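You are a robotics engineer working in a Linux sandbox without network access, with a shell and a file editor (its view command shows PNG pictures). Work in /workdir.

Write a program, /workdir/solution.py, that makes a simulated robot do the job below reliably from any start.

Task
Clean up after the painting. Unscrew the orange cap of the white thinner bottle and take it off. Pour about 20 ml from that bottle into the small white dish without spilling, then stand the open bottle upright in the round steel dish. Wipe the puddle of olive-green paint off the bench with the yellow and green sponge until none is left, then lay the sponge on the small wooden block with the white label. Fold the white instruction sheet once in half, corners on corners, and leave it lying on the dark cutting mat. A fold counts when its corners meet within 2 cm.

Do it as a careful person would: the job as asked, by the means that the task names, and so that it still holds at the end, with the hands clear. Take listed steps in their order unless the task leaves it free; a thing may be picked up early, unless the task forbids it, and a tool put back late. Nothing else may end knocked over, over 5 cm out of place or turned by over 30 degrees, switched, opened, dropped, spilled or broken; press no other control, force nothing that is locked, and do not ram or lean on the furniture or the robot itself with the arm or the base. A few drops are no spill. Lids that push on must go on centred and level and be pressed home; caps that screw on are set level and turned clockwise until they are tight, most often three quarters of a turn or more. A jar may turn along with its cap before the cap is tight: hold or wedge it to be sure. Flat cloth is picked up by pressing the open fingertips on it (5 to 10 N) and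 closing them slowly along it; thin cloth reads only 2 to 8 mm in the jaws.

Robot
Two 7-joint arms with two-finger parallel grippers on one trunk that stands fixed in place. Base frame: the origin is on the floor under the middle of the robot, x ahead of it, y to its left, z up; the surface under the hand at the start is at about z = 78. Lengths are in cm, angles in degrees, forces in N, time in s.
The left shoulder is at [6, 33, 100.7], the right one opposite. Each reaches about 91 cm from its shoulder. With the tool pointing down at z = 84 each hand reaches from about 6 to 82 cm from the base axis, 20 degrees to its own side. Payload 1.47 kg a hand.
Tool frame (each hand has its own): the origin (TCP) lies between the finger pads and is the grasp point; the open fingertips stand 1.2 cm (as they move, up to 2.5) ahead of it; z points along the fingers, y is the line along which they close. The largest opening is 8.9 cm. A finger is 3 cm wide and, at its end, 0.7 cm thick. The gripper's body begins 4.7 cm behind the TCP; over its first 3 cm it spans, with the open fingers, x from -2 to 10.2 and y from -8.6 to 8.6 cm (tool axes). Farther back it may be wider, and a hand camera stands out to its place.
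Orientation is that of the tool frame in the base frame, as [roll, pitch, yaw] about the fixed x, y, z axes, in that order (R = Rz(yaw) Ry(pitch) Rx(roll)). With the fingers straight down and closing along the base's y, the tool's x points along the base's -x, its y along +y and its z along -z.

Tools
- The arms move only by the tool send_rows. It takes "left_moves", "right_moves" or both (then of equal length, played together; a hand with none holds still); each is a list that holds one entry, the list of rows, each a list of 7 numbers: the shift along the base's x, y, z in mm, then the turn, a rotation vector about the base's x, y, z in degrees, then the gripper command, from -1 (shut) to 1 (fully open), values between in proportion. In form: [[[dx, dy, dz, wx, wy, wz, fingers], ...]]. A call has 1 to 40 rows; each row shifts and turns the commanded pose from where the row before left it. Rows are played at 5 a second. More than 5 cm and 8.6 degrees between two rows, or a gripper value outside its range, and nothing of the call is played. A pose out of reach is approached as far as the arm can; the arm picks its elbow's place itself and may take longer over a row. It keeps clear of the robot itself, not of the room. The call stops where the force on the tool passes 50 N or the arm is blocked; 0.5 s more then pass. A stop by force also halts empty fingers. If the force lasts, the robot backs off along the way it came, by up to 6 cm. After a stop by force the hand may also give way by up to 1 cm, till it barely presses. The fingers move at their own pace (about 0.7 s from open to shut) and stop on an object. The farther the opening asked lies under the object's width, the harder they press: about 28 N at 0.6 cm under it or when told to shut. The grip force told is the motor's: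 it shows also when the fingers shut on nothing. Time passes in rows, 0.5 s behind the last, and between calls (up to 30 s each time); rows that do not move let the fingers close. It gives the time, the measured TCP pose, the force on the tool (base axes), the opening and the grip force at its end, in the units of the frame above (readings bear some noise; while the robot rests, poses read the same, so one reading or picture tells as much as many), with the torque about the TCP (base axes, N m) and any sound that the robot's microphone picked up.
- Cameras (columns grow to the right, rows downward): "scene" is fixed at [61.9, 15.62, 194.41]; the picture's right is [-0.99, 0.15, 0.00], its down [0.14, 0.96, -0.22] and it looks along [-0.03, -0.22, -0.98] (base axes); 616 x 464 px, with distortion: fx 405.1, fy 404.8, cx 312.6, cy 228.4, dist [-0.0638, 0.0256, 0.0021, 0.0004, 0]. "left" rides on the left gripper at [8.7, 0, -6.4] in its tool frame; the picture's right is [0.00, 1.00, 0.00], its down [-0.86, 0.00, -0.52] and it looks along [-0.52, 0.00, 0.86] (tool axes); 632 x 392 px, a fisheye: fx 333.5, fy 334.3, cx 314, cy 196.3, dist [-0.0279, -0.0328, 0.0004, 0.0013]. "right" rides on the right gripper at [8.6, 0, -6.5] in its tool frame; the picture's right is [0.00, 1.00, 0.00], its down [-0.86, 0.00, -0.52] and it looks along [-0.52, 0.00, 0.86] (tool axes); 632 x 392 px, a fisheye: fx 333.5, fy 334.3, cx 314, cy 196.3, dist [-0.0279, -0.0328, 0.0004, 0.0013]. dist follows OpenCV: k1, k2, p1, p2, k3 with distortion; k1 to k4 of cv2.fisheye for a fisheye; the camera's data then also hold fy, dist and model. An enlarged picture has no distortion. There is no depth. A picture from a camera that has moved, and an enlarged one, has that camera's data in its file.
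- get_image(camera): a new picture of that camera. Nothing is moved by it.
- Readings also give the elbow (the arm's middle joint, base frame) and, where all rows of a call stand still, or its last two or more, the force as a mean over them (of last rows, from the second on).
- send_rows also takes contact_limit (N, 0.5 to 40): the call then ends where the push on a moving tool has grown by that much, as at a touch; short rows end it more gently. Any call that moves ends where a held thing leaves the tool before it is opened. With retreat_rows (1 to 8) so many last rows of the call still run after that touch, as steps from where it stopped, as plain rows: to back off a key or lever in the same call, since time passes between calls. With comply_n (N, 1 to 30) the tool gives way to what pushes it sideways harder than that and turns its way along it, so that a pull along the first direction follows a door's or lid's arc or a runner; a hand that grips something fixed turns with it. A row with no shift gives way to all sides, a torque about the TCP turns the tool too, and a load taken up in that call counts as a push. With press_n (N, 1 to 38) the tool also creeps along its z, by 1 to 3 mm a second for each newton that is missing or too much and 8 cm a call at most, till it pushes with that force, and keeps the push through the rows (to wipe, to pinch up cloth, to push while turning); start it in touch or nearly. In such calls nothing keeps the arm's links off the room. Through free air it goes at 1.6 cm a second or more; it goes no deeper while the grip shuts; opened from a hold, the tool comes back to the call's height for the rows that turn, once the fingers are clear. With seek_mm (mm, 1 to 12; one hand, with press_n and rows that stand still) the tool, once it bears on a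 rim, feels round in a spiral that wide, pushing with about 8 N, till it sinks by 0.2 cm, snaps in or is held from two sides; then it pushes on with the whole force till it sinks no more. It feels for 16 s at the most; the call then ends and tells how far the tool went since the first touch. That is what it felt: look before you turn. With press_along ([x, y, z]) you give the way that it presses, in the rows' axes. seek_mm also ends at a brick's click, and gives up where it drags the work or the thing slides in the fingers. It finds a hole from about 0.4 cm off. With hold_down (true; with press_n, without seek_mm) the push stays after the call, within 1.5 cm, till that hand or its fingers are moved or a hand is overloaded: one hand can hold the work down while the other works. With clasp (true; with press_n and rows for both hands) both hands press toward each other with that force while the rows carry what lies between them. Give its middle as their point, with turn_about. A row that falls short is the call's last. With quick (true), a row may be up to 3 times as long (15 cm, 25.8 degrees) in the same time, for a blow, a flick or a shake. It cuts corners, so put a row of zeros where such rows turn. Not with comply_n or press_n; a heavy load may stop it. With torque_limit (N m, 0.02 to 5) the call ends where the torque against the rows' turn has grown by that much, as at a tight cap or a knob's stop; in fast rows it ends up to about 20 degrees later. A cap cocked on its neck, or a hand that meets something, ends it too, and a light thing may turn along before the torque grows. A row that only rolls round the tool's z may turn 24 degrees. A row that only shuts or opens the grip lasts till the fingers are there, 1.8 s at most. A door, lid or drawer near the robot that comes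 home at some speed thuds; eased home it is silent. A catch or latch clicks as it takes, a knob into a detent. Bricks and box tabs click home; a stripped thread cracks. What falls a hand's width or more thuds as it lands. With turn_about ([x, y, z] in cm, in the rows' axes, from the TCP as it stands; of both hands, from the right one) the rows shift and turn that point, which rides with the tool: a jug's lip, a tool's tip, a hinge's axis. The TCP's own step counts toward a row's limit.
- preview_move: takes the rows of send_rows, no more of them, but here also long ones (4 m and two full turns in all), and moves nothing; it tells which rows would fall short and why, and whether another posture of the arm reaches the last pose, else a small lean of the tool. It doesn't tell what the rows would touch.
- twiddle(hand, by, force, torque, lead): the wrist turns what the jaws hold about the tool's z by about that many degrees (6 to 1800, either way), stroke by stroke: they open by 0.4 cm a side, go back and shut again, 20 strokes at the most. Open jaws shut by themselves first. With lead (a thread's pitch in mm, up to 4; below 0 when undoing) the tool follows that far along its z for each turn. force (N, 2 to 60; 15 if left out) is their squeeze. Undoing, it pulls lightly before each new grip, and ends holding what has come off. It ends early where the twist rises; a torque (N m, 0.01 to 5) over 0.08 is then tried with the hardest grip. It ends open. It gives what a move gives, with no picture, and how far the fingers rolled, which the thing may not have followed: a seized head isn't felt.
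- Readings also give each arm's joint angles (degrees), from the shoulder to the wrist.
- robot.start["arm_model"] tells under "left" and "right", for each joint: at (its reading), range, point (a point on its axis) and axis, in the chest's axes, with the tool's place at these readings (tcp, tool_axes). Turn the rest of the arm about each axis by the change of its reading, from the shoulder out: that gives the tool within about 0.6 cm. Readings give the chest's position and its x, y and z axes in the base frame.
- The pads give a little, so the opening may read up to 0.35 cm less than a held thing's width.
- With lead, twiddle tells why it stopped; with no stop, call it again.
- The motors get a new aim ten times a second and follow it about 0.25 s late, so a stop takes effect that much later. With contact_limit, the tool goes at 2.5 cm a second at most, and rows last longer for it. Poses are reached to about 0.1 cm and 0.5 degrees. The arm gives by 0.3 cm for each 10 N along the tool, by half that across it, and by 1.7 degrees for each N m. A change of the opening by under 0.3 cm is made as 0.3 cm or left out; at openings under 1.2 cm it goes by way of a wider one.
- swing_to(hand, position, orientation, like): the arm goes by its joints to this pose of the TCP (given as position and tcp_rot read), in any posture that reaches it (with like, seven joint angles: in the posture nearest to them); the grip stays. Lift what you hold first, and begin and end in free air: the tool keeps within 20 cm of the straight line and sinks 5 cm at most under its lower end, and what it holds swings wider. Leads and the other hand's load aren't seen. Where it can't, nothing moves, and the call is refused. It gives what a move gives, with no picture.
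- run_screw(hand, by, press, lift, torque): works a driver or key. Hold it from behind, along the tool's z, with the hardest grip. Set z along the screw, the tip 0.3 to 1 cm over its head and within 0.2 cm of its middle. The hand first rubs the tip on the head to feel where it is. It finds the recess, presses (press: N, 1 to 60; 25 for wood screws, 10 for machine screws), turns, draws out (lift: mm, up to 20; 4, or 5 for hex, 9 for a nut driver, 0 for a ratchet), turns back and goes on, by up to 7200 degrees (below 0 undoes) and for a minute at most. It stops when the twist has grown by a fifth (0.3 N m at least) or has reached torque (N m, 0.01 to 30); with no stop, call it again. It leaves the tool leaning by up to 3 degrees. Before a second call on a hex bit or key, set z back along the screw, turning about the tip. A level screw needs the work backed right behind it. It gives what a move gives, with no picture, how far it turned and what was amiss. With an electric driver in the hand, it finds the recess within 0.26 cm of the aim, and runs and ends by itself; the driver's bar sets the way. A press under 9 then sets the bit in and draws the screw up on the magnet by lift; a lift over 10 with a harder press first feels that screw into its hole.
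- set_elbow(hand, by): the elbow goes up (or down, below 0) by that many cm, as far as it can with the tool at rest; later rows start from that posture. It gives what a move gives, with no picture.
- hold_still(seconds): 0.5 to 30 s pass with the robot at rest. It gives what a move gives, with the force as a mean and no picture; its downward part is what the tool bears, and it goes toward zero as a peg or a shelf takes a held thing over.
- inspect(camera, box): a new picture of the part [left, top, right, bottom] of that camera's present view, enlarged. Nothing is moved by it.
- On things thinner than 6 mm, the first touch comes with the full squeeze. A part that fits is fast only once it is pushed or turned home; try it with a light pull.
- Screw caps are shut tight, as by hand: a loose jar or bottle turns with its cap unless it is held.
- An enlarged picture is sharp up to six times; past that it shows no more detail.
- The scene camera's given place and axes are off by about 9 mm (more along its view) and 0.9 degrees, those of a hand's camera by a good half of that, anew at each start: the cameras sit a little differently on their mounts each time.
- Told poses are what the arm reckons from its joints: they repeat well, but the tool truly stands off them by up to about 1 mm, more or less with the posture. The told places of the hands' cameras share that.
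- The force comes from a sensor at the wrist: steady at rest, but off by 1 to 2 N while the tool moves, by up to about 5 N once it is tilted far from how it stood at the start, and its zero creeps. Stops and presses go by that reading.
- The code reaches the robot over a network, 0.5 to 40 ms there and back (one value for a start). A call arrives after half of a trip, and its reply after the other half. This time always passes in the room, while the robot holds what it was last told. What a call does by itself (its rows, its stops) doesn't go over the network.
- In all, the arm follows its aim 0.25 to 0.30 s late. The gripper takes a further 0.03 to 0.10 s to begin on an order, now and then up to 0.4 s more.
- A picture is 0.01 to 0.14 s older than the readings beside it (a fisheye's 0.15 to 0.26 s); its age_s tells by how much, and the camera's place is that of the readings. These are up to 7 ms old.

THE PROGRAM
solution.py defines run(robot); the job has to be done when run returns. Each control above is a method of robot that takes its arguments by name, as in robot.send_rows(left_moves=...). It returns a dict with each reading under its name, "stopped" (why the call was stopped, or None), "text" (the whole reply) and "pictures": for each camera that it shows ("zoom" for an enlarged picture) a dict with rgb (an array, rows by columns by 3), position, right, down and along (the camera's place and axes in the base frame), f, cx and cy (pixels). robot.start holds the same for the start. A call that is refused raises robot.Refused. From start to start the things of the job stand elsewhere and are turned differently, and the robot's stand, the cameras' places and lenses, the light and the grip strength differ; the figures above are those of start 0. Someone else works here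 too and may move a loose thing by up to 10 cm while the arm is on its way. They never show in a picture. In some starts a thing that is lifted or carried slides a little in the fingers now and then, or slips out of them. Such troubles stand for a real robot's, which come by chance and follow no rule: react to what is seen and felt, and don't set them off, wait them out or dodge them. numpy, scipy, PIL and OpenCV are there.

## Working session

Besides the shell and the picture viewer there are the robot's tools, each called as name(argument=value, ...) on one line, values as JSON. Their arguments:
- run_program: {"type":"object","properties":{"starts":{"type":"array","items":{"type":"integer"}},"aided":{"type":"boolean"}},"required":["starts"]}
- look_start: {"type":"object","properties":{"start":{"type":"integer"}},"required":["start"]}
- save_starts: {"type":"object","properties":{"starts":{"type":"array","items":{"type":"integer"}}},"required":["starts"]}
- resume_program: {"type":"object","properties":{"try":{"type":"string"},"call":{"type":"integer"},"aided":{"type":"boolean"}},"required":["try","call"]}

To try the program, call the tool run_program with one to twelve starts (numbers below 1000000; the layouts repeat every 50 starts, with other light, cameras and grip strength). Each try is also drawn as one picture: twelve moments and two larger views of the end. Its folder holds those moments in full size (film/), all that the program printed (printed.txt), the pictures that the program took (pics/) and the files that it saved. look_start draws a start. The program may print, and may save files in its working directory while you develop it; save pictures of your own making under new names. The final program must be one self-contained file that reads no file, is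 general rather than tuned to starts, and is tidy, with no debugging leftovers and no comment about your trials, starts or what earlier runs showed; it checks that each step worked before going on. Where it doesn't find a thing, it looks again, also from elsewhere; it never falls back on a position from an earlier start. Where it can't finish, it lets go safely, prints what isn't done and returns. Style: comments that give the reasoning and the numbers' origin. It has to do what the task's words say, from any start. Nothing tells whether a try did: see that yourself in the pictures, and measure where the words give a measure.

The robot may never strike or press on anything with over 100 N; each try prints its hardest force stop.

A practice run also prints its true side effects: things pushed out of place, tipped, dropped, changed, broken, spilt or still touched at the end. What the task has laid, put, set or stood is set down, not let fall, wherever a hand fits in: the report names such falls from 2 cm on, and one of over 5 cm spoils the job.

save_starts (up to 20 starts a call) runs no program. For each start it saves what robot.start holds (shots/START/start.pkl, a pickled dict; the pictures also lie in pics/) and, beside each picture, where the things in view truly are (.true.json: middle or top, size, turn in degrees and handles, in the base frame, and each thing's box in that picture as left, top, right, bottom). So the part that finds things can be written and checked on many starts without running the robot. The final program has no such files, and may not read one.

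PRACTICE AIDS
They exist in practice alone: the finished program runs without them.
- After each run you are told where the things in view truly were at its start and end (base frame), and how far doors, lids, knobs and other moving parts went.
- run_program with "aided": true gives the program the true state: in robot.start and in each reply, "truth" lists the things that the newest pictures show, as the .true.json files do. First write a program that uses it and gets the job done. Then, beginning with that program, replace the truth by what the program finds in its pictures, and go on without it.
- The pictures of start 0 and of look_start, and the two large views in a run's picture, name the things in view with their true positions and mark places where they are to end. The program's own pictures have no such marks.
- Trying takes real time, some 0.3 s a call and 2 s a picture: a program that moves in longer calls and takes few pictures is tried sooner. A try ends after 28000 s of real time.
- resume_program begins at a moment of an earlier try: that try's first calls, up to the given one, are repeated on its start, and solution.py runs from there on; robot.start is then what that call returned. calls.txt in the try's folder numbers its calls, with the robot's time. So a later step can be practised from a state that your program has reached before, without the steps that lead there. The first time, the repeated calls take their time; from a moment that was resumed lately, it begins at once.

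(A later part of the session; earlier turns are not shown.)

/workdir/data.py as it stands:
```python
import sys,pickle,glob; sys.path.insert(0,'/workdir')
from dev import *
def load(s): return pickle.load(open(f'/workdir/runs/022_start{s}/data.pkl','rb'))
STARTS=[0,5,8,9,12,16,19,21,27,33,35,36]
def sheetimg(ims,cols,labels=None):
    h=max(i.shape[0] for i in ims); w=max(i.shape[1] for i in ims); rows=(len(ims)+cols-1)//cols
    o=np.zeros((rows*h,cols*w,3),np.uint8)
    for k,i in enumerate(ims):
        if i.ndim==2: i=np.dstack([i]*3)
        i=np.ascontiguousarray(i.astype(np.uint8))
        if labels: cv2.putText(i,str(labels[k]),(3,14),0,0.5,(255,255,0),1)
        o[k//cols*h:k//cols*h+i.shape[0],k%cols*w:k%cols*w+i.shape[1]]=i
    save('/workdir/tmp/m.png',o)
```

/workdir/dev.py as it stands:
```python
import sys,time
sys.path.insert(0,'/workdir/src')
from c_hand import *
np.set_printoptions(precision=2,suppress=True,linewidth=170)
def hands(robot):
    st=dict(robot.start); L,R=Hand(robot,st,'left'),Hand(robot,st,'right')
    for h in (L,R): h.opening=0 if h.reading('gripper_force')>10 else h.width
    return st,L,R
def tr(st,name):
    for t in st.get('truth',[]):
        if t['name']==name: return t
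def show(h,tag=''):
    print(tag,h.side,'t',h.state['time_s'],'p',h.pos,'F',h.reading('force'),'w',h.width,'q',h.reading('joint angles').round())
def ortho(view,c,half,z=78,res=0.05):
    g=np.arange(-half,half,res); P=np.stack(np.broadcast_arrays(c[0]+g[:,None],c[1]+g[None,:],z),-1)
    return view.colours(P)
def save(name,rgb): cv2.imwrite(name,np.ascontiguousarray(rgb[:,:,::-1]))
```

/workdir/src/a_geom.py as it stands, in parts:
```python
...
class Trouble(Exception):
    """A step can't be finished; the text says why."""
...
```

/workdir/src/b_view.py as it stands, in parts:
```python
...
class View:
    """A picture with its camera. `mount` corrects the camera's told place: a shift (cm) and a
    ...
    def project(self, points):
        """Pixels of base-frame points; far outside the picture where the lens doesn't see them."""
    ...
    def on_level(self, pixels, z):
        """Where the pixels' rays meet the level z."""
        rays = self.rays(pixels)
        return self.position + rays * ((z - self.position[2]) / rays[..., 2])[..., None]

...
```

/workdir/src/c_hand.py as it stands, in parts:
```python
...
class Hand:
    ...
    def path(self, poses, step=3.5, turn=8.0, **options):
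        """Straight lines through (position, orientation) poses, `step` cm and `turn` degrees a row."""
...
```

View /workdir/tmp/m.png

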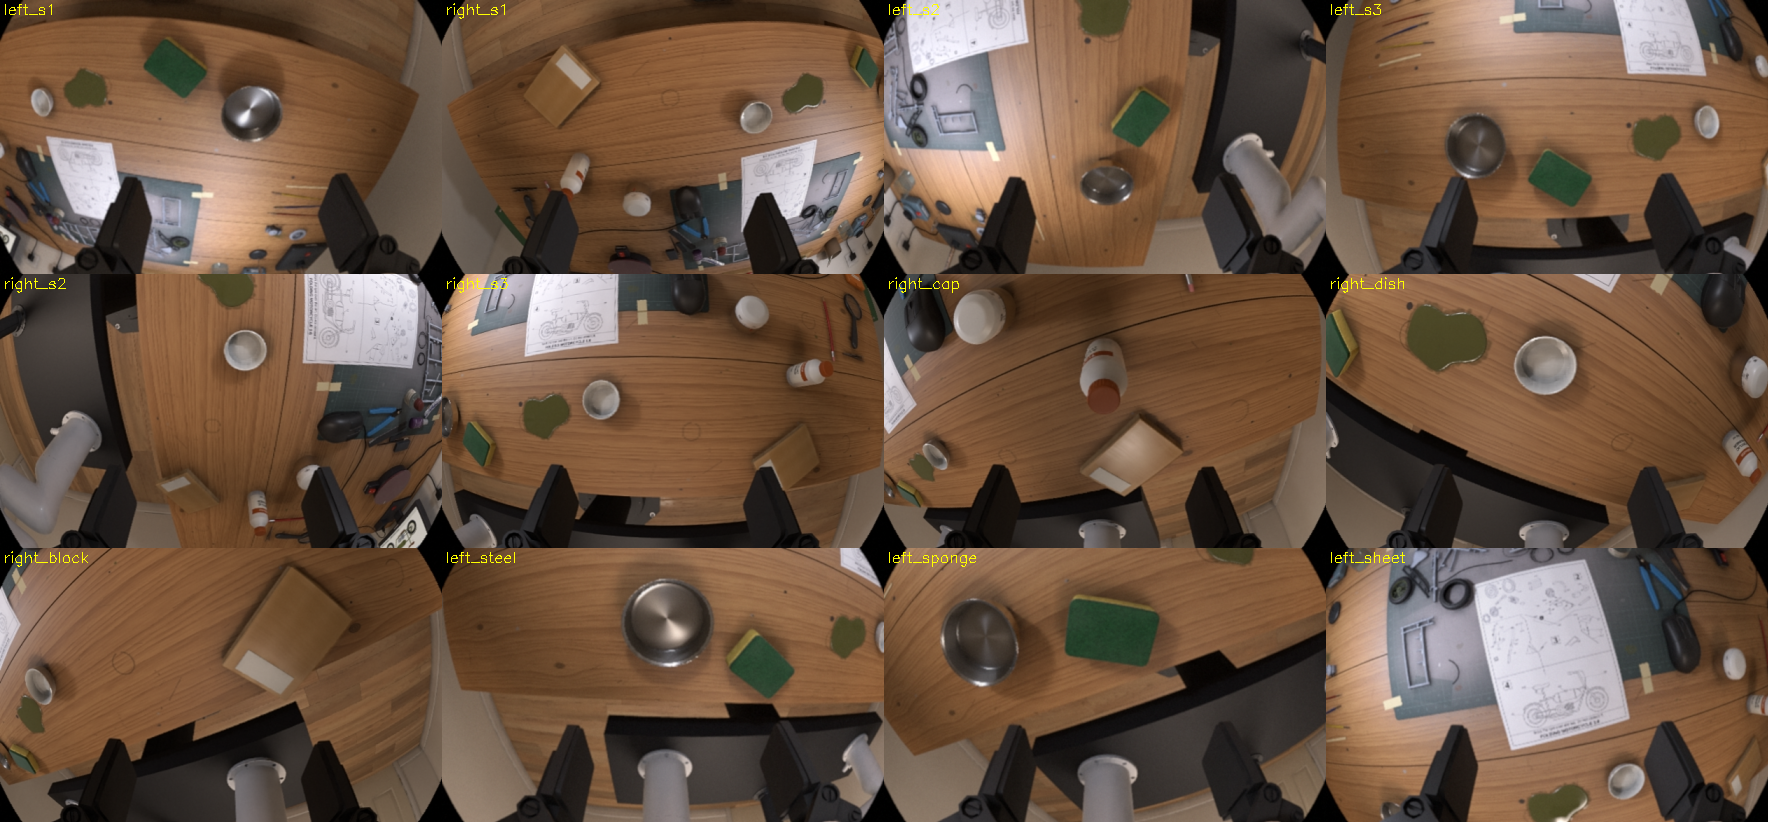

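```bash
cd /workdir && cat > src/d_calib.py <<'E'
from a_geom import *
from b_view import *

BENCH = 78.0


class Plan:
    """A picture redrawn as a map of the level z, `cell` cm a pixel; rows go along x, columns along y."""

    def __init__(self, view, middle, half, z, cell):
        half = np.broadcast_to(half, 2)
        self.origin, self.cell, self.z = np.asarray(middle[:2]) - half, cell, z
        rows, columns = np.mgrid[:int(2 * half[0] / cell), :int(2 * half[1] / cell)]
        self.points = self.place(rows, columns)
        self.pixels = view.project(self.points).astype(np.float32)
        self.rgb = self.draw(view.rgb)
        self.seen = self.draw(view.usable()) > 0.99

    def draw(self, image):
        return cv2.remap(image, self.pixels[..., 0], self.pixels[..., 1], cv2.INTER_LINEAR)

    def place(self, row, column):
        return np.stack(np.broadcast_arrays(self.origin[0] + row * self.cell,
                                            self.origin[1] + column * self.cell, self.z), -1)


def texture(plan):
    """The fine pattern of a map, free of shading."""
    grey = np.log(plan.rgb.astype(np.float32).sum(-1) + 30)
    return np.clip(cv2.GaussianBlur(grey, (0, 0), 1.0) - cv2.GaussianBlur(grey, (0, 0), 5), -0.08, 0.08)


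def peak(score):
    """The row and column of an array's maximum, to a fraction of a pixel; None on its border."""
    row, column = np.unravel_index(np.argmax(score), score.shape)
    if not (0 < row < score.shape[0] - 1 and 0 < column < score.shape[1] - 1):
        return None
    lines = score[row - 1:row + 2, column], score[row, column - 1:column + 2]
    return np.array([row, column]) + [(a - c) / (2 * (a - 2 * b + c) - 1e-9) for a, b, c in lines]


def shared_marks(first, second, patch=14, search=22):
    """Pairs of places at which two maps show the same mark on the bench."""
    (a, pattern_a, bare_a), (b, pattern_b, bare_b) = first, second
    both = cv2.erode((bare_a & bare_b).astype(np.uint8), np.ones((2 * patch + 1,) * 2), borderValue=0)
    reach = patch + search
    both[:reach], both[-reach:], both[:, :reach], both[:, -reach:] = 0, 0, 0, 0
    corners = cv2.goodFeaturesToTrack(pattern_a, 120, 0.001, 12, mask=both, blockSize=15)
    for column, row in [] if corners is None else corners[:, 0].astype(int):
        score = cv2.matchTemplate(pattern_b[row - reach:row + reach + 1, column - reach:column + reach + 1],
                                  pattern_a[row - patch:row + patch + 1, column - patch:column + patch + 1],
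                                  cv2.TM_CCOEFF_NORMED)
        best = peak(score)
        if best is None or score.max() < 0.6:
            continue
        # Wood grain matches itself all along its run: only a peak that stands alone is a mark.
        rows, columns = np.indices(score.shape)
        if score[np.hypot(rows - best[0], columns - best[1]) > 5].max() < score.max() - 0.06:
            yield a.place(row, column), b.place(row + best[0] - search, column + best[1] - search)


def calibrate(shots):
    """Finds how the two hand cameras truly sit on their mounts. `shots` are (side, view) with the
    hands turned different ways; with the right mounts, all put a mark at the same place."""
    maps = []
    for _, view in shots:
        plan = Plan(view, (50, 0), (32, 64), BENCH, 0.125)
        red, green, blue = np.moveaxis(cv2.blur(plan.rgb, (9, 9)).astype(float), -1, 0)
        near = np.linalg.norm(plan.points - view.position, axis=-1) < 62
        maps.append((plan, texture(plan), plan.seen & near & (red + green > 2.5 * blue)))
    groups = []
    for i in range(len(shots)):
        for j in range(i):
            pairs = np.array(list(shared_marks(maps[i], maps[j])))
            if len(pairs):
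                groups.append([(shots[k][0], shots[k][1], shots[k][1].project(pairs[:, n]))
                               for n, k in enumerate((i, j))])

    def misses(mounts):
        mount = {"left": mounts[:6], "right": mounts[6:]}
        places = [[view.remounted(mount[side]).on_level(pixels, BENCH) for side, view, pixels in group]
                  for group in groups]
        return np.concatenate([(a - b)[:, :2] for a, b in places])

    mounts = np.zeros(12)
    if not groups:
        raise Trouble("the cameras see no marks on the bench")
    # The mounts are off by about half a cm and half a degree: a weak pull toward zero.
    for scale in (0.6, 0.25, 0.08):
        mounts = least_squares(lambda m: np.r_[misses(m).ravel(), 0.1 * m], mounts,
                               loss="cauchy", f_scale=scale).x
    miss = np.linalg.norm(misses(mounts), axis=1)
    print('  calib', len(miss), (miss < 0.2).sum(), np.median(miss).round(3), mounts)  #DEV
    return {"left": mounts[:6], "right": mounts[6:]}, int((miss < 0.2).sum())
E
cat >> src/b_view.py <<'E'

    def remounted(self, mount):
        return View(self.picture, mount)

    def usable(self):
        """1 where the picture shows the room, 0 in the lens's black corners and on the fingers."""
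        dark = (cv2.blur(self.rgb, (5, 5)).max(-1) < 45).astype(np.uint8)
        if self.fisheye is not None:
            _, labels = cv2.connectedComponents(cv2.morphologyEx(dark, cv2.MORPH_OPEN, np.ones((7, 7))))
            rim = np.unique(np.r_[labels[-1], labels[:, 0], labels[:, -1]])
            return 1 - cv2.dilate(np.isin(labels, rim[rim > 0]).astype(np.float32), np.ones((7, 7)))
        return np.ones(dark.shape, np.float32)
E
cat > tmp/c1.py <<'E'
import sys; sys.path.insert(0,'/workdir')
from data import *
from d_calib import *
M={}
for s in STARTS:
    P,T=load(s); t=time.time()
    shots=[(n.split('_')[0],View(P[n])) for n in P if n.split('_')[1] in ('start','s1','s2','s3')]
    M[s]=calibrate(shots)[0]; print(s,round(time.time()-t,1))
pickle.dump(M,open('/workdir/tmp/mounts.pkl','wb'))
E
python3 tmp/c1.py
```

```text
  calib 1153 675 0.162 [ 0.07  0.91 -1.01 -0.09 -0.22  0.11  0.16 -0.04 -0.1  -0.73 -0.48  0.17]
0 5.3
  calib 1319 583 0.229 [-0.31  0.44 -0.81  0.39 -0.31  0.48  0.69 -0.02  0.18 -0.41 -0.08  0.6 ]
5 5.0
  calib 1359 581 0.228 [-0.07 -0.27  0.26 -0.39 -0.05 -0.52  0.15  0.39  0.57 -0.07  0.62 -0.3 ]
8 4.8
  calib 854 230 0.37 [ 0.1   0.15  0.14 -0.15 -0.6   0.26 -0.35  0.3   0.64 -0.34  0.3   0.26]
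9 6.9
  calib 1233 468 0.247 [ 0.31  0.16 -0.19  0.41 -0.65  0.13 -0.26 -0.74  0.28 -0.91  0.79 -0.31]
12 5.3
  calib 1156 763 0.131 [-0.13 -0.27  0.09 -0.09  0.17  0.11  0.1   0.41  0.52 -0.06  0.33  0.57]
16 4.6
  calib 1104 462 0.255 [ 0.17  0.56 -0.07  0.49  0.13  0.32 -0.1  -0.07  0.28 -0.17 -0.34  0.02]
19 5.2
  calib 1017 408 0.246 [ 0.62  0.76  0.41  0.97  0.12 -0.03 -0.54 -0.23 -0.26 -0.23  0.49 -0.03]
21 4.2
  calib 1176 462 0.264 [ 0.2  -0.23  0.95  0.68 -0.58  0.08 -0.37 -0.52 -0.16 -0.47  0.37  0.38]
27 3.7
  calib 1108 547 0.203 [-0.71  0.69  0.62 -0.14  0.17  0.63  0.05 -0.31  0.39 -0.17  0.13 -0.52]
33 2.9
  calib 1320 731 0.187 [-0.32  0.53 -0.49  0.23  0.01 -0.24  0.52 -0.08  0.68 -0.15 -0.3   0.08]
35 4.0
  calib 1450 557 0.262 [ 0.62 -0.07  0.21 -0.24 -0.04  0.22 -0.95  0.17 -0.65 -0.19  0.38 -0.19]
36 3.9
```

```bash
cd /workdir && ls && wc -l src/*.py && cat src/a_geom.py src/b_view.py
```

```text
__pycache__
data.py
dev.py
exp_fold14.py
lib.py
montage.py
pics
runs
shots
solution.py
src
start0
tmp
truth.py
v.sh
   76 src/a_geom.py
   66 src/b_view.py
  132 src/c_hand.py
   94 src/d_calib.py
  368 total
import cv2
import numpy as np
from scipy import ndimage
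from scipy.optimize import least_squares
from scipy.spatial.transform import Rotation

X, Y, Z = np.eye(3)


class Trouble(Exception):
    """A step can't be finished; the text says why."""


class Slipped(Trouble):
    """A carried thing has left the fingers."""


# ------------------------------------------------------------------ geometry

def heading(degrees):
    """The level unit vector with that azimuth."""
    return np.array([np.cos(np.radians(degrees)), np.sin(np.radians(degrees)), 0.0])


def azimuth(vector):
    return float(np.degrees(np.arctan2(vector[1], vector[0])))


def wrap(degrees, period=360):
    return (degrees + period / 2) % period - period / 2


def at(point, z):
    """The point's x and y at height z."""
    return np.array([point[0], point[1], z], float)


def apart(a, b):
    """The level distance of two points."""
    return float(np.hypot(a[0] - b[0], a[1] - b[1]))


def matrix(turn):
    """The matrix of a rotation vector in degrees."""
    return Rotation.from_rotvec(np.radians(turn)).as_matrix()


def turn_of(rot):
    return np.degrees(Rotation.from_matrix(rot).as_rotvec())


def pointing(camera, lean=0.0, toward=None):
    """The tool pointing down with its camera on the side of azimuth `camera`, then leant so
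    that the fingers point `lean` degrees off the vertical toward an azimuth (the camera's)."""
    tilt = np.cross(heading(camera if toward is None else toward), Z) * lean
    return matrix(tilt) @ matrix(Z * camera) @ np.diag([1.0, -1.0, -1.0])


def tilt_and_camera(rot):
    """Undoes `pointing`: the lean as a rotation vector, and the camera's azimuth."""
    axis = np.cross(-Z, rot[:, 2])
    size = np.linalg.norm(axis)
    tilt = axis / max(size, 1e-9) * np.degrees(np.arctan2(size, -rot[2, 2]))
    return tilt, azimuth(matrix(-tilt) @ rot[:, 0])


def tip_ahead(width):
    """How far the fingertips stand ahead of the TCP: they swing forward as they close."""
    return float(np.interp(width, [0, 5, 7, 7.7, 8.36, 8.9], [2.6, 2.35, 1.95, 1.75, 1.52, 1.3]))


def vantage(target, distance, rot):
    """The pose from which a hand's camera sees the target at that distance, 23 degrees off the
    fingers' line: a little above the picture's middle, where the fingers don't hide it."""
    sight = rot @ np.array([-np.sin(np.radians(23)), 0, np.cos(np.radians(23))])
    return target - sight * distance - rot @ np.array([8.7, 0, -6.4]), rot
from a_geom import *


# ------------------------------------------------------------------- cameras

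class View:
    """A picture with its camera. `mount` corrects the camera's told place: a shift (cm) and a
    turn (degrees), both in the camera's own axes."""

    def __init__(self, picture, mount=np.zeros(6)):
        self.picture = picture
        self.rgb = np.ascontiguousarray(picture["rgb"], np.uint8)
        told = np.array([picture["right"], picture["down"], picture["along"]], float).T
        self.position = np.array(picture["position"], float) + told @ mount[:3]
        self.axes = told @ matrix(mount[3:])
        self.f = picture["f"]
        self.scale = np.array([picture["f"], picture.get("fy", picture["f"])])
        self.middle = np.array([picture["cx"], picture["cy"]])
        self.fisheye = picture["dist"] if picture.get("model") == "fisheye" else None

    def bend(self, angle):
        k = self.fisheye
        return angle * (1 + k[0] * angle ** 2 + k[1] * angle ** 4 + k[2] * angle ** 6 + k[3] * angle ** 8)

    def project(self, points):
        """Pixels of base-frame points; far outside the picture where the lens doesn't see them."""
        local = (np.asarray(points, float) - self.position) @ self.axes
        off = np.hypot(local[..., 0], local[..., 1]) + 1e-9
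        angle = np.arctan2(off, local[..., 2])
        seen = angle < 1.1
        angle = np.minimum(angle, 1.1)
        radius = np.where(seen, np.tan(angle) if self.fisheye is None else self.bend(angle), 9.0)
        return local[..., :2] * (radius / off)[..., None] * self.scale + self.middle

    def rays(self, pixels):
        flat = (np.asarray(pixels, float) - self.middle) / self.scale
        radius = np.hypot(flat[..., 0], flat[..., 1]) + 1e-9
        if self.fisheye is None:
            angle = np.arctan(radius)
        else:
            table = np.linspace(0, 1.25, 500)
            angle = np.interp(radius, self.bend(table), table)
        local = np.concatenate([flat * (np.sin(angle) / radius)[..., None], np.cos(angle)[..., None]], -1)
        return local @ self.axes.T

    def on_level(self, pixels, z):
        """Where the pixels' rays meet the level z."""
        rays = self.rays(pixels)
        return self.position + rays * ((z - self.position[2]) / rays[..., 2])[..., None]

    def colours(self, points):
        """The picture's colours at a two-dimensional array of base-frame points."""
        pixels = self.project(points).astype(np.float32)
        return cv2.remap(self.rgb, pixels[..., 0], pixels[..., 1], cv2.INTER_LINEAR)

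    def remounted(self, mount):
        return View(self.picture, mount)

    def usable(self):
        """1 where the picture shows the room, 0 in the lens's black corners and on the fingers."""
        dark = (cv2.blur(self.rgb, (5, 5)).max(-1) < 45).astype(np.uint8)
        if self.fisheye is not None:
            _, labels = cv2.connectedComponents(cv2.morphologyEx(dark, cv2.MORPH_OPEN, np.ones((7, 7))))
            rim = np.unique(np.r_[labels[-1], labels[:, 0], labels[:, -1]])
            return 1 - cv2.dilate(np.isin(labels, rim[rim > 0]).astype(np.float32), np.ones((7, 7)))
        return np.ones(dark.shape, np.float32)
```

```bash
cd /workdir && cat src/c_hand.py src/d_calib.py && cat dev.py data.py tmp/c1.py
```

```text
from a_geom import *
from b_view import *


# --------------------------------------------------------------------- hands

OPEN = 8.9


class Hand:
    """One arm with its gripper and camera. Both hands share `state`, the newest readings."""

    def __init__(self, robot, state, side):
        self.robot, self.state, self.side = robot, state, side
        self.sign = 1 if side == "left" else -1
        self.shoulder = np.array([6.0, 33.0 * self.sign, 100.7])
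        self.opening = OPEN
        self.carrying = False
        self.mount = np.zeros(6)

    def call(self, name, **arguments):
        reply = getattr(self.robot, name)(**arguments)
        self.state.update(reply)
        return reply

    def reading(self, name):
        return np.array(self.state[f"{self.side}_{name}"], float)

    @property
    def pos(self):
        return self.reading("position")

    @property
    def rot(self):
        return Rotation.from_euler("xyz", self.reading("tcp_rot"), degrees=True).as_matrix()

    @property
    def width(self):
        return float(self.reading("gripper_width"))

    def outward(self, point):
        """The azimuth from the shoulder to the point."""
        return azimuth(np.asarray(point) - self.shoulder)

    def reaches(self, point, limit=67.0):
        """Pointing down, the tool gets 71 cm from the shoulder; the rest is margin."""
        return apart(point, self.shoulder) <= limit

    def send(self, rows, **options):
        """Plays rows of six numbers; returns why they were stopped, or None."""
        jaw = float(np.clip(2 * self.opening / OPEN - 1, -1, 1))
        rows = [[*map(float, row), jaw] for row in rows]
        for first in range(0, len(rows), 40):
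            moves = {f"{self.side}_moves": [rows[first:first + 40]]}
            stopped = self.call("send_rows", **moves, **options)["stopped"]
            if stopped:
                print('  STOP', self.side, stopped[:110])  #DEV
                if self.carrying and "left the" in stopped:
                    self.carrying = False
                    raise Slipped("it slipped out of the fingers")
                return stopped
        return None

    def path(self, poses, step=3.5, turn=8.0, **options):
        """Straight lines through (position, orientation) poses, `step` cm and `turn` degrees a row."""
        pos, rot, rows = self.pos, self.rot, []
        for next_pos, next_rot in poses:
            shift, swing = next_pos - pos, turn_of(next_rot @ rot.T)
            count = int(max(np.linalg.norm(shift) / step, np.linalg.norm(swing) / turn)) + 1
            rows += [[*(10 * shift / count), *(swing / count)]] * count
            pos, rot = next_pos, next_rot
        return self.send(rows, **options)

    def move(self, pos, rot=None, **options):
        return self.path([(pos, self.rot if rot is None else rot)], **options)

    def shift(self, by, **options):
        return self.move(self.pos + by, **options)

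    def travel(self, pos, rot, step=3.5, turn=8.0):
        """A straight move that turns the way round that the last joint allows: its stop lies
        where the camera faces the arm's own shoulder, so the camera never passes that side."""
        start = self.pos
        (tilt0, camera0), (tilt1, camera1) = tilt_and_camera(self.rot), tilt_and_camera(rot)
        by_joint = self.outward(start) + self.sign * self.reading("joint angles")[6]
        camera0 = by_joint + wrap(camera0 - by_joint)
        camera1 = self.outward(pos) + wrap(camera1 - self.outward(pos))
        count = int(max(np.linalg.norm(pos - start) / step,
                        np.hypot(camera1 - camera0, np.linalg.norm(tilt1 - tilt0)) / turn) * 1.03) + 1
        poses = [(start + (pos - start) * part,
                  matrix(tilt0 + (tilt1 - tilt0) * part) @ pointing(camera0 + (camera1 - camera0) * part))
                 for part in np.linspace(0, 1, count + 1)[1:]]
        self.path(poses, step=step, turn=turn)
        self.arrive(pos, rot)

    def arrive(self, pos, rot):
        """Checks that a pose in free air was reached, and makes up a shortfall once."""
        for last in (False, True):
            if np.linalg.norm(self.pos - pos) < 0.5 and np.linalg.norm(turn_of(rot @ self.rot.T)) < 2:
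                return
            print('  SHORT', self.side, self.pos - pos, turn_of(rot @ self.rot.T), self.reading("joint angles"))  #DEV
            if last:
                raise Trouble(f"the {self.side} hand can't get to {np.round(pos)}")
            self.move(pos, rot, step=2.0)

    def rise(self, z, **options):
        if self.pos[2] < z - 0.5:
            self.move(at(self.pos, z), **options)

    def grip(self, opening, rows=1, **options):
        """Drives the jaws to that opening and returns the one they came to."""
        self.opening = opening
        self.send([np.zeros(6)] * rows, **options)
        return self.width

    def touch(self, depth, limit=3.0):
        """Sinks by up to `depth`; true if it met something."""
        return self.shift(-Z * depth, step=0.4, contact_limit=limit) is not None

    def look(self):
        picture = self.call("get_image", camera=self.side)["pictures"][self.side]
        return View(picture, self.mount)

    def zoom(self, view, point, radius):
        """An enlarged picture of what lies within `radius` cm of a point in the present view."""
        u, v = view.project(point)
        half = radius * view.f / np.linalg.norm(point - view.position)
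        height, width = view.rgb.shape[:2]
        half = min(half, height / 2)
        u, v = np.clip(u, half, width - half), np.clip(v, half, height - half)
        box = [int(u - half), int(v - half), int(u + half), int(v + half)]
        return View(self.call("inspect", camera=self.side, box=box)["pictures"]["zoom"], self.mount)
from a_geom import *
from b_view import *

BENCH = 78.0


class Plan:
    """A picture redrawn as a map of the level z, `cell` cm a pixel; rows go along x, columns along y."""

    def __init__(self, view, middle, half, z, cell):
        half = np.broadcast_to(half, 2)
        self.origin, self.cell, self.z = np.asarray(middle[:2]) - half, cell, z
        rows, columns = np.mgrid[:int(2 * half[0] / cell), :int(2 * half[1] / cell)]
        self.points = self.place(rows, columns)
        self.pixels = view.project(self.points).astype(np.float32)
        self.rgb = self.draw(view.rgb)
        self.seen = self.draw(view.usable()) > 0.99

    def draw(self, image):
        return cv2.remap(image, self.pixels[..., 0], self.pixels[..., 1], cv2.INTER_LINEAR)

    def place(self, row, column):
        return np.stack(np.broadcast_arrays(self.origin[0] + row * self.cell,
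                                            self.origin[1] + column * self.cell, self.z), -1)


def texture(plan):
    """The fine pattern of a map, free of shading."""
    grey = np.log(plan.rgb.astype(np.float32).sum(-1) + 30)
    return np.clip(cv2.GaussianBlur(grey, (0, 0), 1.0) - cv2.GaussianBlur(grey, (0, 0), 5), -0.08, 0.08)


def peak(score):
    """The row and column of an array's maximum, to a fraction of a pixel; None on its border."""
    row, column = np.unravel_index(np.argmax(score), score.shape)
    if not (0 < row < score.shape[0] - 1 and 0 < column < score.shape[1] - 1):
        return None
    lines = score[row - 1:row + 2, column], score[row, column - 1:column + 2]
    return np.array([row, column]) + [(a - c) / (2 * (a - 2 * b + c) - 1e-9) for a, b, c in lines]


def shared_marks(first, second, patch=14, search=22):
    """Pairs of places at which two maps show the same mark on the bench."""
    (a, pattern_a, bare_a), (b, pattern_b, bare_b) = first, second
    both = cv2.erode((bare_a & bare_b).astype(np.uint8), np.ones((2 * patch + 1,) * 2), borderValue=0)
    reach = patch + search
    both[:reach], both[-reach:], both[:, :reach], both[:, -reach:] = 0, 0, 0, 0
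    corners = cv2.goodFeaturesToTrack(pattern_a, 120, 0.001, 12, mask=both, blockSize=15)
    for column, row in [] if corners is None else corners[:, 0].astype(int):
        score = cv2.matchTemplate(pattern_b[row - reach:row + reach + 1, column - reach:column + reach + 1],
                                  pattern_a[row - patch:row + patch + 1, column - patch:column + patch + 1],
                                  cv2.TM_CCOEFF_NORMED)
        best = peak(score)
        if best is None or score.max() < 0.6:
            continue
        # Wood grain matches itself all along its run: only a peak that stands alone is a mark.
        rows, columns = np.indices(score.shape)
        if score[np.hypot(rows - best[0], columns - best[1]) > 5].max() < score.max() - 0.06:
            yield a.place(row, column), b.place(row + best[0] - search, column + best[1] - search)


def calibrate(shots):
    """Finds how the two hand cameras truly sit on their mounts. `shots` are (side, view) with the
    hands turned different ways; with the right mounts, all put a mark at the same place."""
    maps = []
    for _, view in shots:
        plan = Plan(view, (50, 0), (32, 64), BENCH, 0.125)
        red, green, blue = np.moveaxis(cv2.blur(plan.rgb, (9, 9)).astype(float), -1, 0)
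        near = np.linalg.norm(plan.points - view.position, axis=-1) < 62
        maps.append((plan, texture(plan), plan.seen & near & (red + green > 2.5 * blue)))
    groups = []
    for i in range(len(shots)):
        for j in range(i):
            pairs = np.array(list(shared_marks(maps[i], maps[j])))
            if len(pairs):
                groups.append([(shots[k][0], shots[k][1], shots[k][1].project(pairs[:, n]))
                               for n, k in enumerate((i, j))])

    def misses(mounts):
        mount = {"left": mounts[:6], "right": mounts[6:]}
        places = [[view.remounted(mount[side]).on_level(pixels, BENCH) for side, view, pixels in group]
                  for group in groups]
        return np.concatenate([(a - b)[:, :2] for a, b in places])

    mounts = np.zeros(12)
    if not groups:
        raise Trouble("the cameras see no marks on the bench")
    # The mounts are off by about half a cm and half a degree: a weak pull toward zero.
    for scale in (0.6, 0.25, 0.08):
        mounts = least_squares(lambda m: np.r_[misses(m).ravel(), 0.1 * m], mounts,
                               loss="cauchy", f_scale=scale).x
    miss = np.linalg.norm(misses(mounts), axis=1)
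    print('  calib', len(miss), (miss < 0.2).sum(), np.median(miss).round(3), mounts)  #DEV
    return {"left": mounts[:6], "right": mounts[6:]}, int((miss < 0.2).sum())
import sys,time
sys.path.insert(0,'/workdir/src')
from c_hand import *
np.set_printoptions(precision=2,suppress=True,linewidth=170)
def hands(robot):
    st=dict(robot.start); L,R=Hand(robot,st,'left'),Hand(robot,st,'right')
    for h in (L,R): h.opening=0 if h.reading('gripper_force')>10 else h.width
    return st,L,R
def tr(st,name):
    for t in st.get('truth',[]):
        if t['name']==name: return t
def show(h,tag=''):
    print(tag,h.side,'t',h.state['time_s'],'p',h.pos,'F',h.reading('force'),'w',h.width,'q',h.reading('joint angles').round())
def ortho(view,c,half,z=78,res=0.05):
    g=np.arange(-half,half,res); P=np.stack(np.broadcast_arrays(c[0]+g[:,None],c[1]+g[None,:],z),-1)
    return view.colours(P)
def save(name,rgb): cv2.imwrite(name,np.ascontiguousarray(rgb[:,:,::-1]))
import sys,pickle,glob; sys.path.insert(0,'/workdir')
from dev import *
def load(s): return pickle.load(open(f'/workdir/runs/022_start{s}/data.pkl','rb'))
STARTS=[0,5,8,9,12,16,19,21,27,33,35,36]
def sheetimg(ims,cols,labels=None):
    h=max(i.shape[0] for i in ims); w=max(i.shape[1] for i in ims); rows=(len(ims)+cols-1)//cols
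    o=np.zeros((rows*h,cols*w,3),np.uint8)
    for k,i in enumerate(ims):
        if i.ndim==2: i=np.dstack([i]*3)
        i=np.ascontiguousarray(i.astype(np.uint8))
        if labels: cv2.putText(i,str(labels[k]),(3,14),0,0.5,(255,255,0),1)
        o[k//cols*h:k//cols*h+i.shape[0],k%cols*w:k%cols*w+i.shape[1]]=i
    save('/workdir/tmp/m.png',o)
import sys; sys.path.insert(0,'/workdir')
from data import *
from d_calib import *
M={}
for s in STARTS:
    P,T=load(s); t=time.time()
    shots=[(n.split('_')[0],View(P[n])) for n in P if n.split('_')[1] in ('start','s1','s2','s3')]
    M[s]=calibrate(shots)[0]; print(s,round(time.time()-t,1))
pickle.dump(M,open('/workdir/tmp/mounts.pkl','wb'))
```

```bash
cd /workdir && cat solution.py && python -c "
from data import *
P,T=load(0)
for k,v in T.items(): print(k,v)
print({k:(v['rgb'].shape,v.get('age_s')) for k,v in P.items()})
print(P['left_s1'].keys())
M=pickle.load(open('tmp/mounts.pkl','rb'))
for s in M: print(s,M[s])
"; nproc
```

```text
import sys; sys.path.insert(0,'/workdir')
from dev import *
import pickle
def run(robot):
    t0=time.time()
    st,L,R=hands(robot); T={t['name']:t for t in st['truth']}; out={}
    def shot(h,name):
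        v=h.look(); out[h.side+'_'+name]=v.picture; T.update({t['name']:t for t in st['truth']})
    for h in (L,R): out[h.side+'_start']=robot.start['pictures'][h.side]
    L.travel(np.array([33,28,112.]),pointing(-170)); shot(L,'s1')
    R.travel(np.array([33,-28,112.]),pointing(170)); shot(R,'s1')
    for h in (L,R):
        s=h.sign
        h.travel(np.array([42,10*s,110.]),pointing(-90*s)); shot(h,'s2')
        h.travel(np.array([40,22*s,110.]),pointing(0,31)); shot(h,'s3')
        h.travel(np.array([40,36*s,110.]),pointing(0))
    def close(h,name,key,z,off=0):
        c=np.array(T[name]['centre']); a=h.outward(c)
        if not h.reaches(c): return
        h.travel(at(c+off*heading(a+90),z),pointing(a)); shot(h,key)
    close(R,'thinner cap','cap',100); close(R,'white mixing dish','dish',98); close(R,'wooden display base','block',98,8)
    R.travel(np.array([40,-36,110.]),pointing(0))
    close(L,'steel parts dish','steel',102); close(L,'sponge','sponge',98)
    c=np.array(T['instruction sheet']['centre']); L.travel(*vantage(c,38,pointing(-10,31))); shot(L,'sheet')
    pickle.dump((out,T),open('data.pkl','wb')); print('real',time.time()-t0)
thinner bottle {'name': 'thinner bottle', 'centre': [45.4, -39.7, 83.8], 'size': [4.4, 4.4, 11.6], 'yaw': -150.0, 'tilt': 0, 'foot_top_z': [78.0, 89.6]}
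white mixing dish {'name': 'white mixing dish', 'centre': [49.8, -29.3, 79.1], 'size': [6.8, 6.6, 2.3], 'yaw': -117.0, 'tilt': 0, 'foot_top_z': [78.0, 80.3]}
dish {'name': 'dish', 'top': [33.6, 24.0, 79.4], 'size': [6.8, 6.8], 'yaw': -164.0}
sponge {'name': 'sponge', 'centre': [44.8, 37.0, 79.6], 'corners': [[49.2, 33.9, 80.9], [49.3, 39.9, 79.7], [40.4, 40.1, 78.3], [40.3, 34.1, 79.7]], 'top_z': 81.2}
wooden display base {'name': 'wooden display base', 'centre': [34.2, -17.6, 78.9], 'size': [10.0, 14.0, 1.8], 'yaw': -127.0, 'tilt': 0, 'foot_top_z': [78.0, 79.7]}
instruction sheet {'name': 'instruction sheet', 'centre': [70.7, 2.5, 78.3], 'corners': [[86.1, -6.8, 78.3], [84.6, 13.9, 78.4], [55.2, 11.8, 78.0], [56.7, -8.9, 78.0]], 'top_z': 78.4, 'own_corners': [[55.2, 11.8, 78.0], [56.7, -8.9, 78.0], [86.1, -6.8, 78.3], [84.6, 13.9, 78.4]], 'lies_open': 1.0}
cutting mat {'name': 'cutting mat', 'top': [80.3, 3.8, 78.3], 'size': [58.0, 43.0], 'yaw': -90.0}
thinner cap {'name': 'thinner cap', 'centre': [45.4, -39.7, 89.2], 'size': [2.6, 2.6, 1.4], 'yaw': -150.0, 'tilt': 0, 'foot_top_z': [88.5, 89.9]}
timer dial {'name': 'timer dial', 'centre': [62.5, -33.5, 82.8], 'moves': 'turns', 'axis': [0.0, 0.0, -1.0], 'pivot': [62.5, -33.5, 81.9], 'now': 0.0, 'shut_open': [0.0, 355.0]}
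steel parts dish {'name': 'steel parts dish', 'centre': [33.6, 24.0, 80.1], 'size': [11.0, 10.7, 4.2], 'yaw': -164.0, 'tilt': 0, 'foot_top_z': [78.0, 82.2]}
kitchen timer {'name': 'kitchen timer', 'centre': [62.5, -33.5, 79.7], 'size': [6.2, 6.2, 3.4], 'yaw': -90.0, 'tilt': 0, 'foot_top_z': [78.0, 81.4]}
black computer mouse {'name': 'black computer mouse', 'centre': [68.0, -21.9, 80.1], 'size': [6.6, 11.2, 3.6], 'yaw': -87.0, 'tilt': 0, 'foot_top_z': [78.3, 81.9]}
left mouse button {'name': 'left mouse button', 'centre': [70.3, -20.0, 81.0], 'moves': 'turns', 'axis': [-0.05, 1.0, 0.0], 'pivot': [68.6, -21.9, 81.6], 'now': -0.0, 'shut_open': [0.0, 2.0]}
right mouse button {'name': 'right mouse button', 'centre': [70.6, -23.5, 81.0], 'moves': 'turns', 'axis': [-0.05, 1.0, 0.0], 'pivot': [68.6, -21.9, 81.6], 'now': -0.0, 'shut_open': [0.0, 2.0]}
curved black tubing {'name': 'curved black tubing', 'centre': [70.0, 18.8, 78.4], 'corners': [[71.5, 19.0, 78.4], [72.1, 19.8, 78.4], [67.9, 19.7, 78.4], [68.5, 18.8, 78.4]], 'top_z': 78.4}
scroll wheel {'name': 'scroll wheel', 'centre': [71.2, -21.8, 80.2], 'moves': 'turns', 'axis': [0.05, -1.0, 0.0], 'pivot': [71.2, -21.8, 80.2], 'now': 0.0, 'shut_open': [0.0, 360.0]}
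pencil {'name': 'pencil', 'centre': [65.0, -57.5, 78.4], 'size': [17.2, 0.8, 0.8], 'yaw': -2.0, 'tilt': 0, 'foot_top_z': [78.0, 78.8]}
tweezer leg {'name': 'tweezer leg', 'centre': [58.7, -65.9, 78.4], 'moves': 'turns', 'axis': [0.0, 0.02, 1.0], 'pivot': [58.9, -62.9, 78.4], 'now': -0.0, 'shut_open': [0.0, 6.0]}
steel tweezers {'name': 'steel tweezers', 'centre': [59.3, -66.7, 78.4], 'size': [10.5, 0.7, 0.9], 'yaw': -90.0, 'tilt': 1, 'foot_top_z': [77.9, 79.0]}
nipper handle {'name': 'nipper handle', 'centre': [80.9, -21.9, 78.7], 'moves': 'turns', 'axis': [0.0, 0.0, -1.0], 'pivot': [85.3, -18.4, 78.7], 'now': -0.0, 'shut_open': [0.0, 18.0]}
wooden stirrer {'name': 'wooden stirrer', 'centre': [60.7, 60.5, 78.1], 'size': [13.0, 0.6, 0.2], 'yaw': -88.0, 'tilt': 0, 'foot_top_z': [78.0, 78.2]}
yellow paint brush {'name': 'yellow paint brush', 'centre': [64.2, 59.0, 78.2], 'size': [17.0, 0.4, 0.5], 'yaw': -96.0, 'tilt': 30, 'foot_top_z': [77.9, 78.5]}
narrow sprue {'name': 'narrow sprue', 'centre': [74.8, 25.7, 78.7], 'size': [7.8, 12.4, 0.7], 'yaw': -90.0, 'tilt': 0, 'foot_top_z': [78.3, 79.0]}
blue paint brush {'name': 'blue paint brush', 'centre': [68.1, 61.5, 78.3], 'size': [17.0, 0.5, 0.6], 'yaw': -85.0, 'tilt': 30, 'foot_top_z': [77.9, 78.7]}
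black rubber tyre {'name': 'black rubber tyre', 'centre': [83.7, 17.2, 79.0], 'corners': [[86.8, 17.2, 79.0], [83.7, 20.3, 79.0], [80.6, 17.2, 79.0], [83.7, 14.1, 79.0]], 'top_z': 79.6}
{'left_start': ((392, 632, 3), 0.213), 'right_start': ((392, 632, 3), 0.182), 'left_s1': ((392, 632, 3), 0.187), 'right_s1': ((392, 632, 3), 0.186), 'left_s2': ((392, 632, 3), 0.209), 'left_s3': ((392, 632, 3), 0.216), 'right_s2': ((392, 632, 3), 0.17), 'right_s3': ((392, 632, 3), 0.195), 'right_cap': ((392, 632, 3), 0.19), 'right_dish': ((392, 632, 3), 0.192), 'right_block': ((392, 632, 3), 0.186), 'left_steel': ((392, 632, 3), 0.192), 'left_sponge': ((392, 632, 3), 0.203), 'left_sheet': ((392, 632, 3), 0.205)}
dict_keys(['position', 'right', 'down', 'along', 'f', 'cx', 'cy', 'fy', 'dist', 'model', 'age_s', 'rgb'])
0 {'left': array([ 0.07,  0.91, -1.01, -0.09, -0.22,  0.11]), 'right': array([ 0.16, -0.04, -0.1 , -0.73, -0.48,  0.17])}
5 {'left': array([-0.31,  0.44, -0.81,  0.39, -0.31,  0.48]), 'right': array([ 0.69, -0.02,  0.18, -0.41, -0.08,  0.6 ])}
8 {'left': array([-0.07, -0.27,  0.26, -0.39, -0.05, -0.52]), 'right': array([ 0.15,  0.39,  0.57, -0.07,  0.62, -0.3 ])}
9 {'left': array([ 0.1 ,  0.15,  0.14, -0.15, -0.6 ,  0.26]), 'right': array([-0.35,  0.3 ,  0.64, -0.34,  0.3 ,  0.26])}
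12 {'left': array([ 0.31,  0.16, -0.19,  0.41, -0.65,  0.13]), 'right': array([-0.26, -0.74,  0.28, -0.91,  0.79, -0.31])}
16 {'left': array([-0.13, -0.27,  0.09, -0.09,  0.17,  0.11]), 'right': array([ 0.1 ,  0.41,  0.52, -0.06,  0.33,  0.57])}
19 {'left': array([ 0.17,  0.56, -0.07,  0.49,  0.13,  0.32]), 'right': array([-0.1 , -0.07,  0.28, -0.17, -0.34,  0.02])}
21 {'left': array([ 0.62,  0.76,  0.41,  0.97,  0.12, -0.03]), 'right': array([-0.54, -0.23, -0.26, -0.23,  0.49, -0.03])}
27 {'left': array([ 0.2 , -0.23,  0.95,  0.68, -0.58,  0.08]), 'right': array([-0.37, -0.52, -0.16, -0.47,  0.37,  0.38])}
33 {'left': array([-0.71,  0.69,  0.62, -0.14,  0.17,  0.63]), 'right': array([ 0.05, -0.31,  0.39, -0.17,  0.13, -0.52])}
35 {'left': array([-0.32,  0.53, -0.49,  0.23,  0.01, -0.24]), 'right': array([ 0.52, -0.08,  0.68, -0.15, -0.3 ,  0.08])}
36 {'left': array([ 0.62, -0.07,  0.21, -0.24, -0.04,  0.22]), 'right': array([-0.95,  0.17, -0.65, -0.19,  0.38, -0.19])}
2
```

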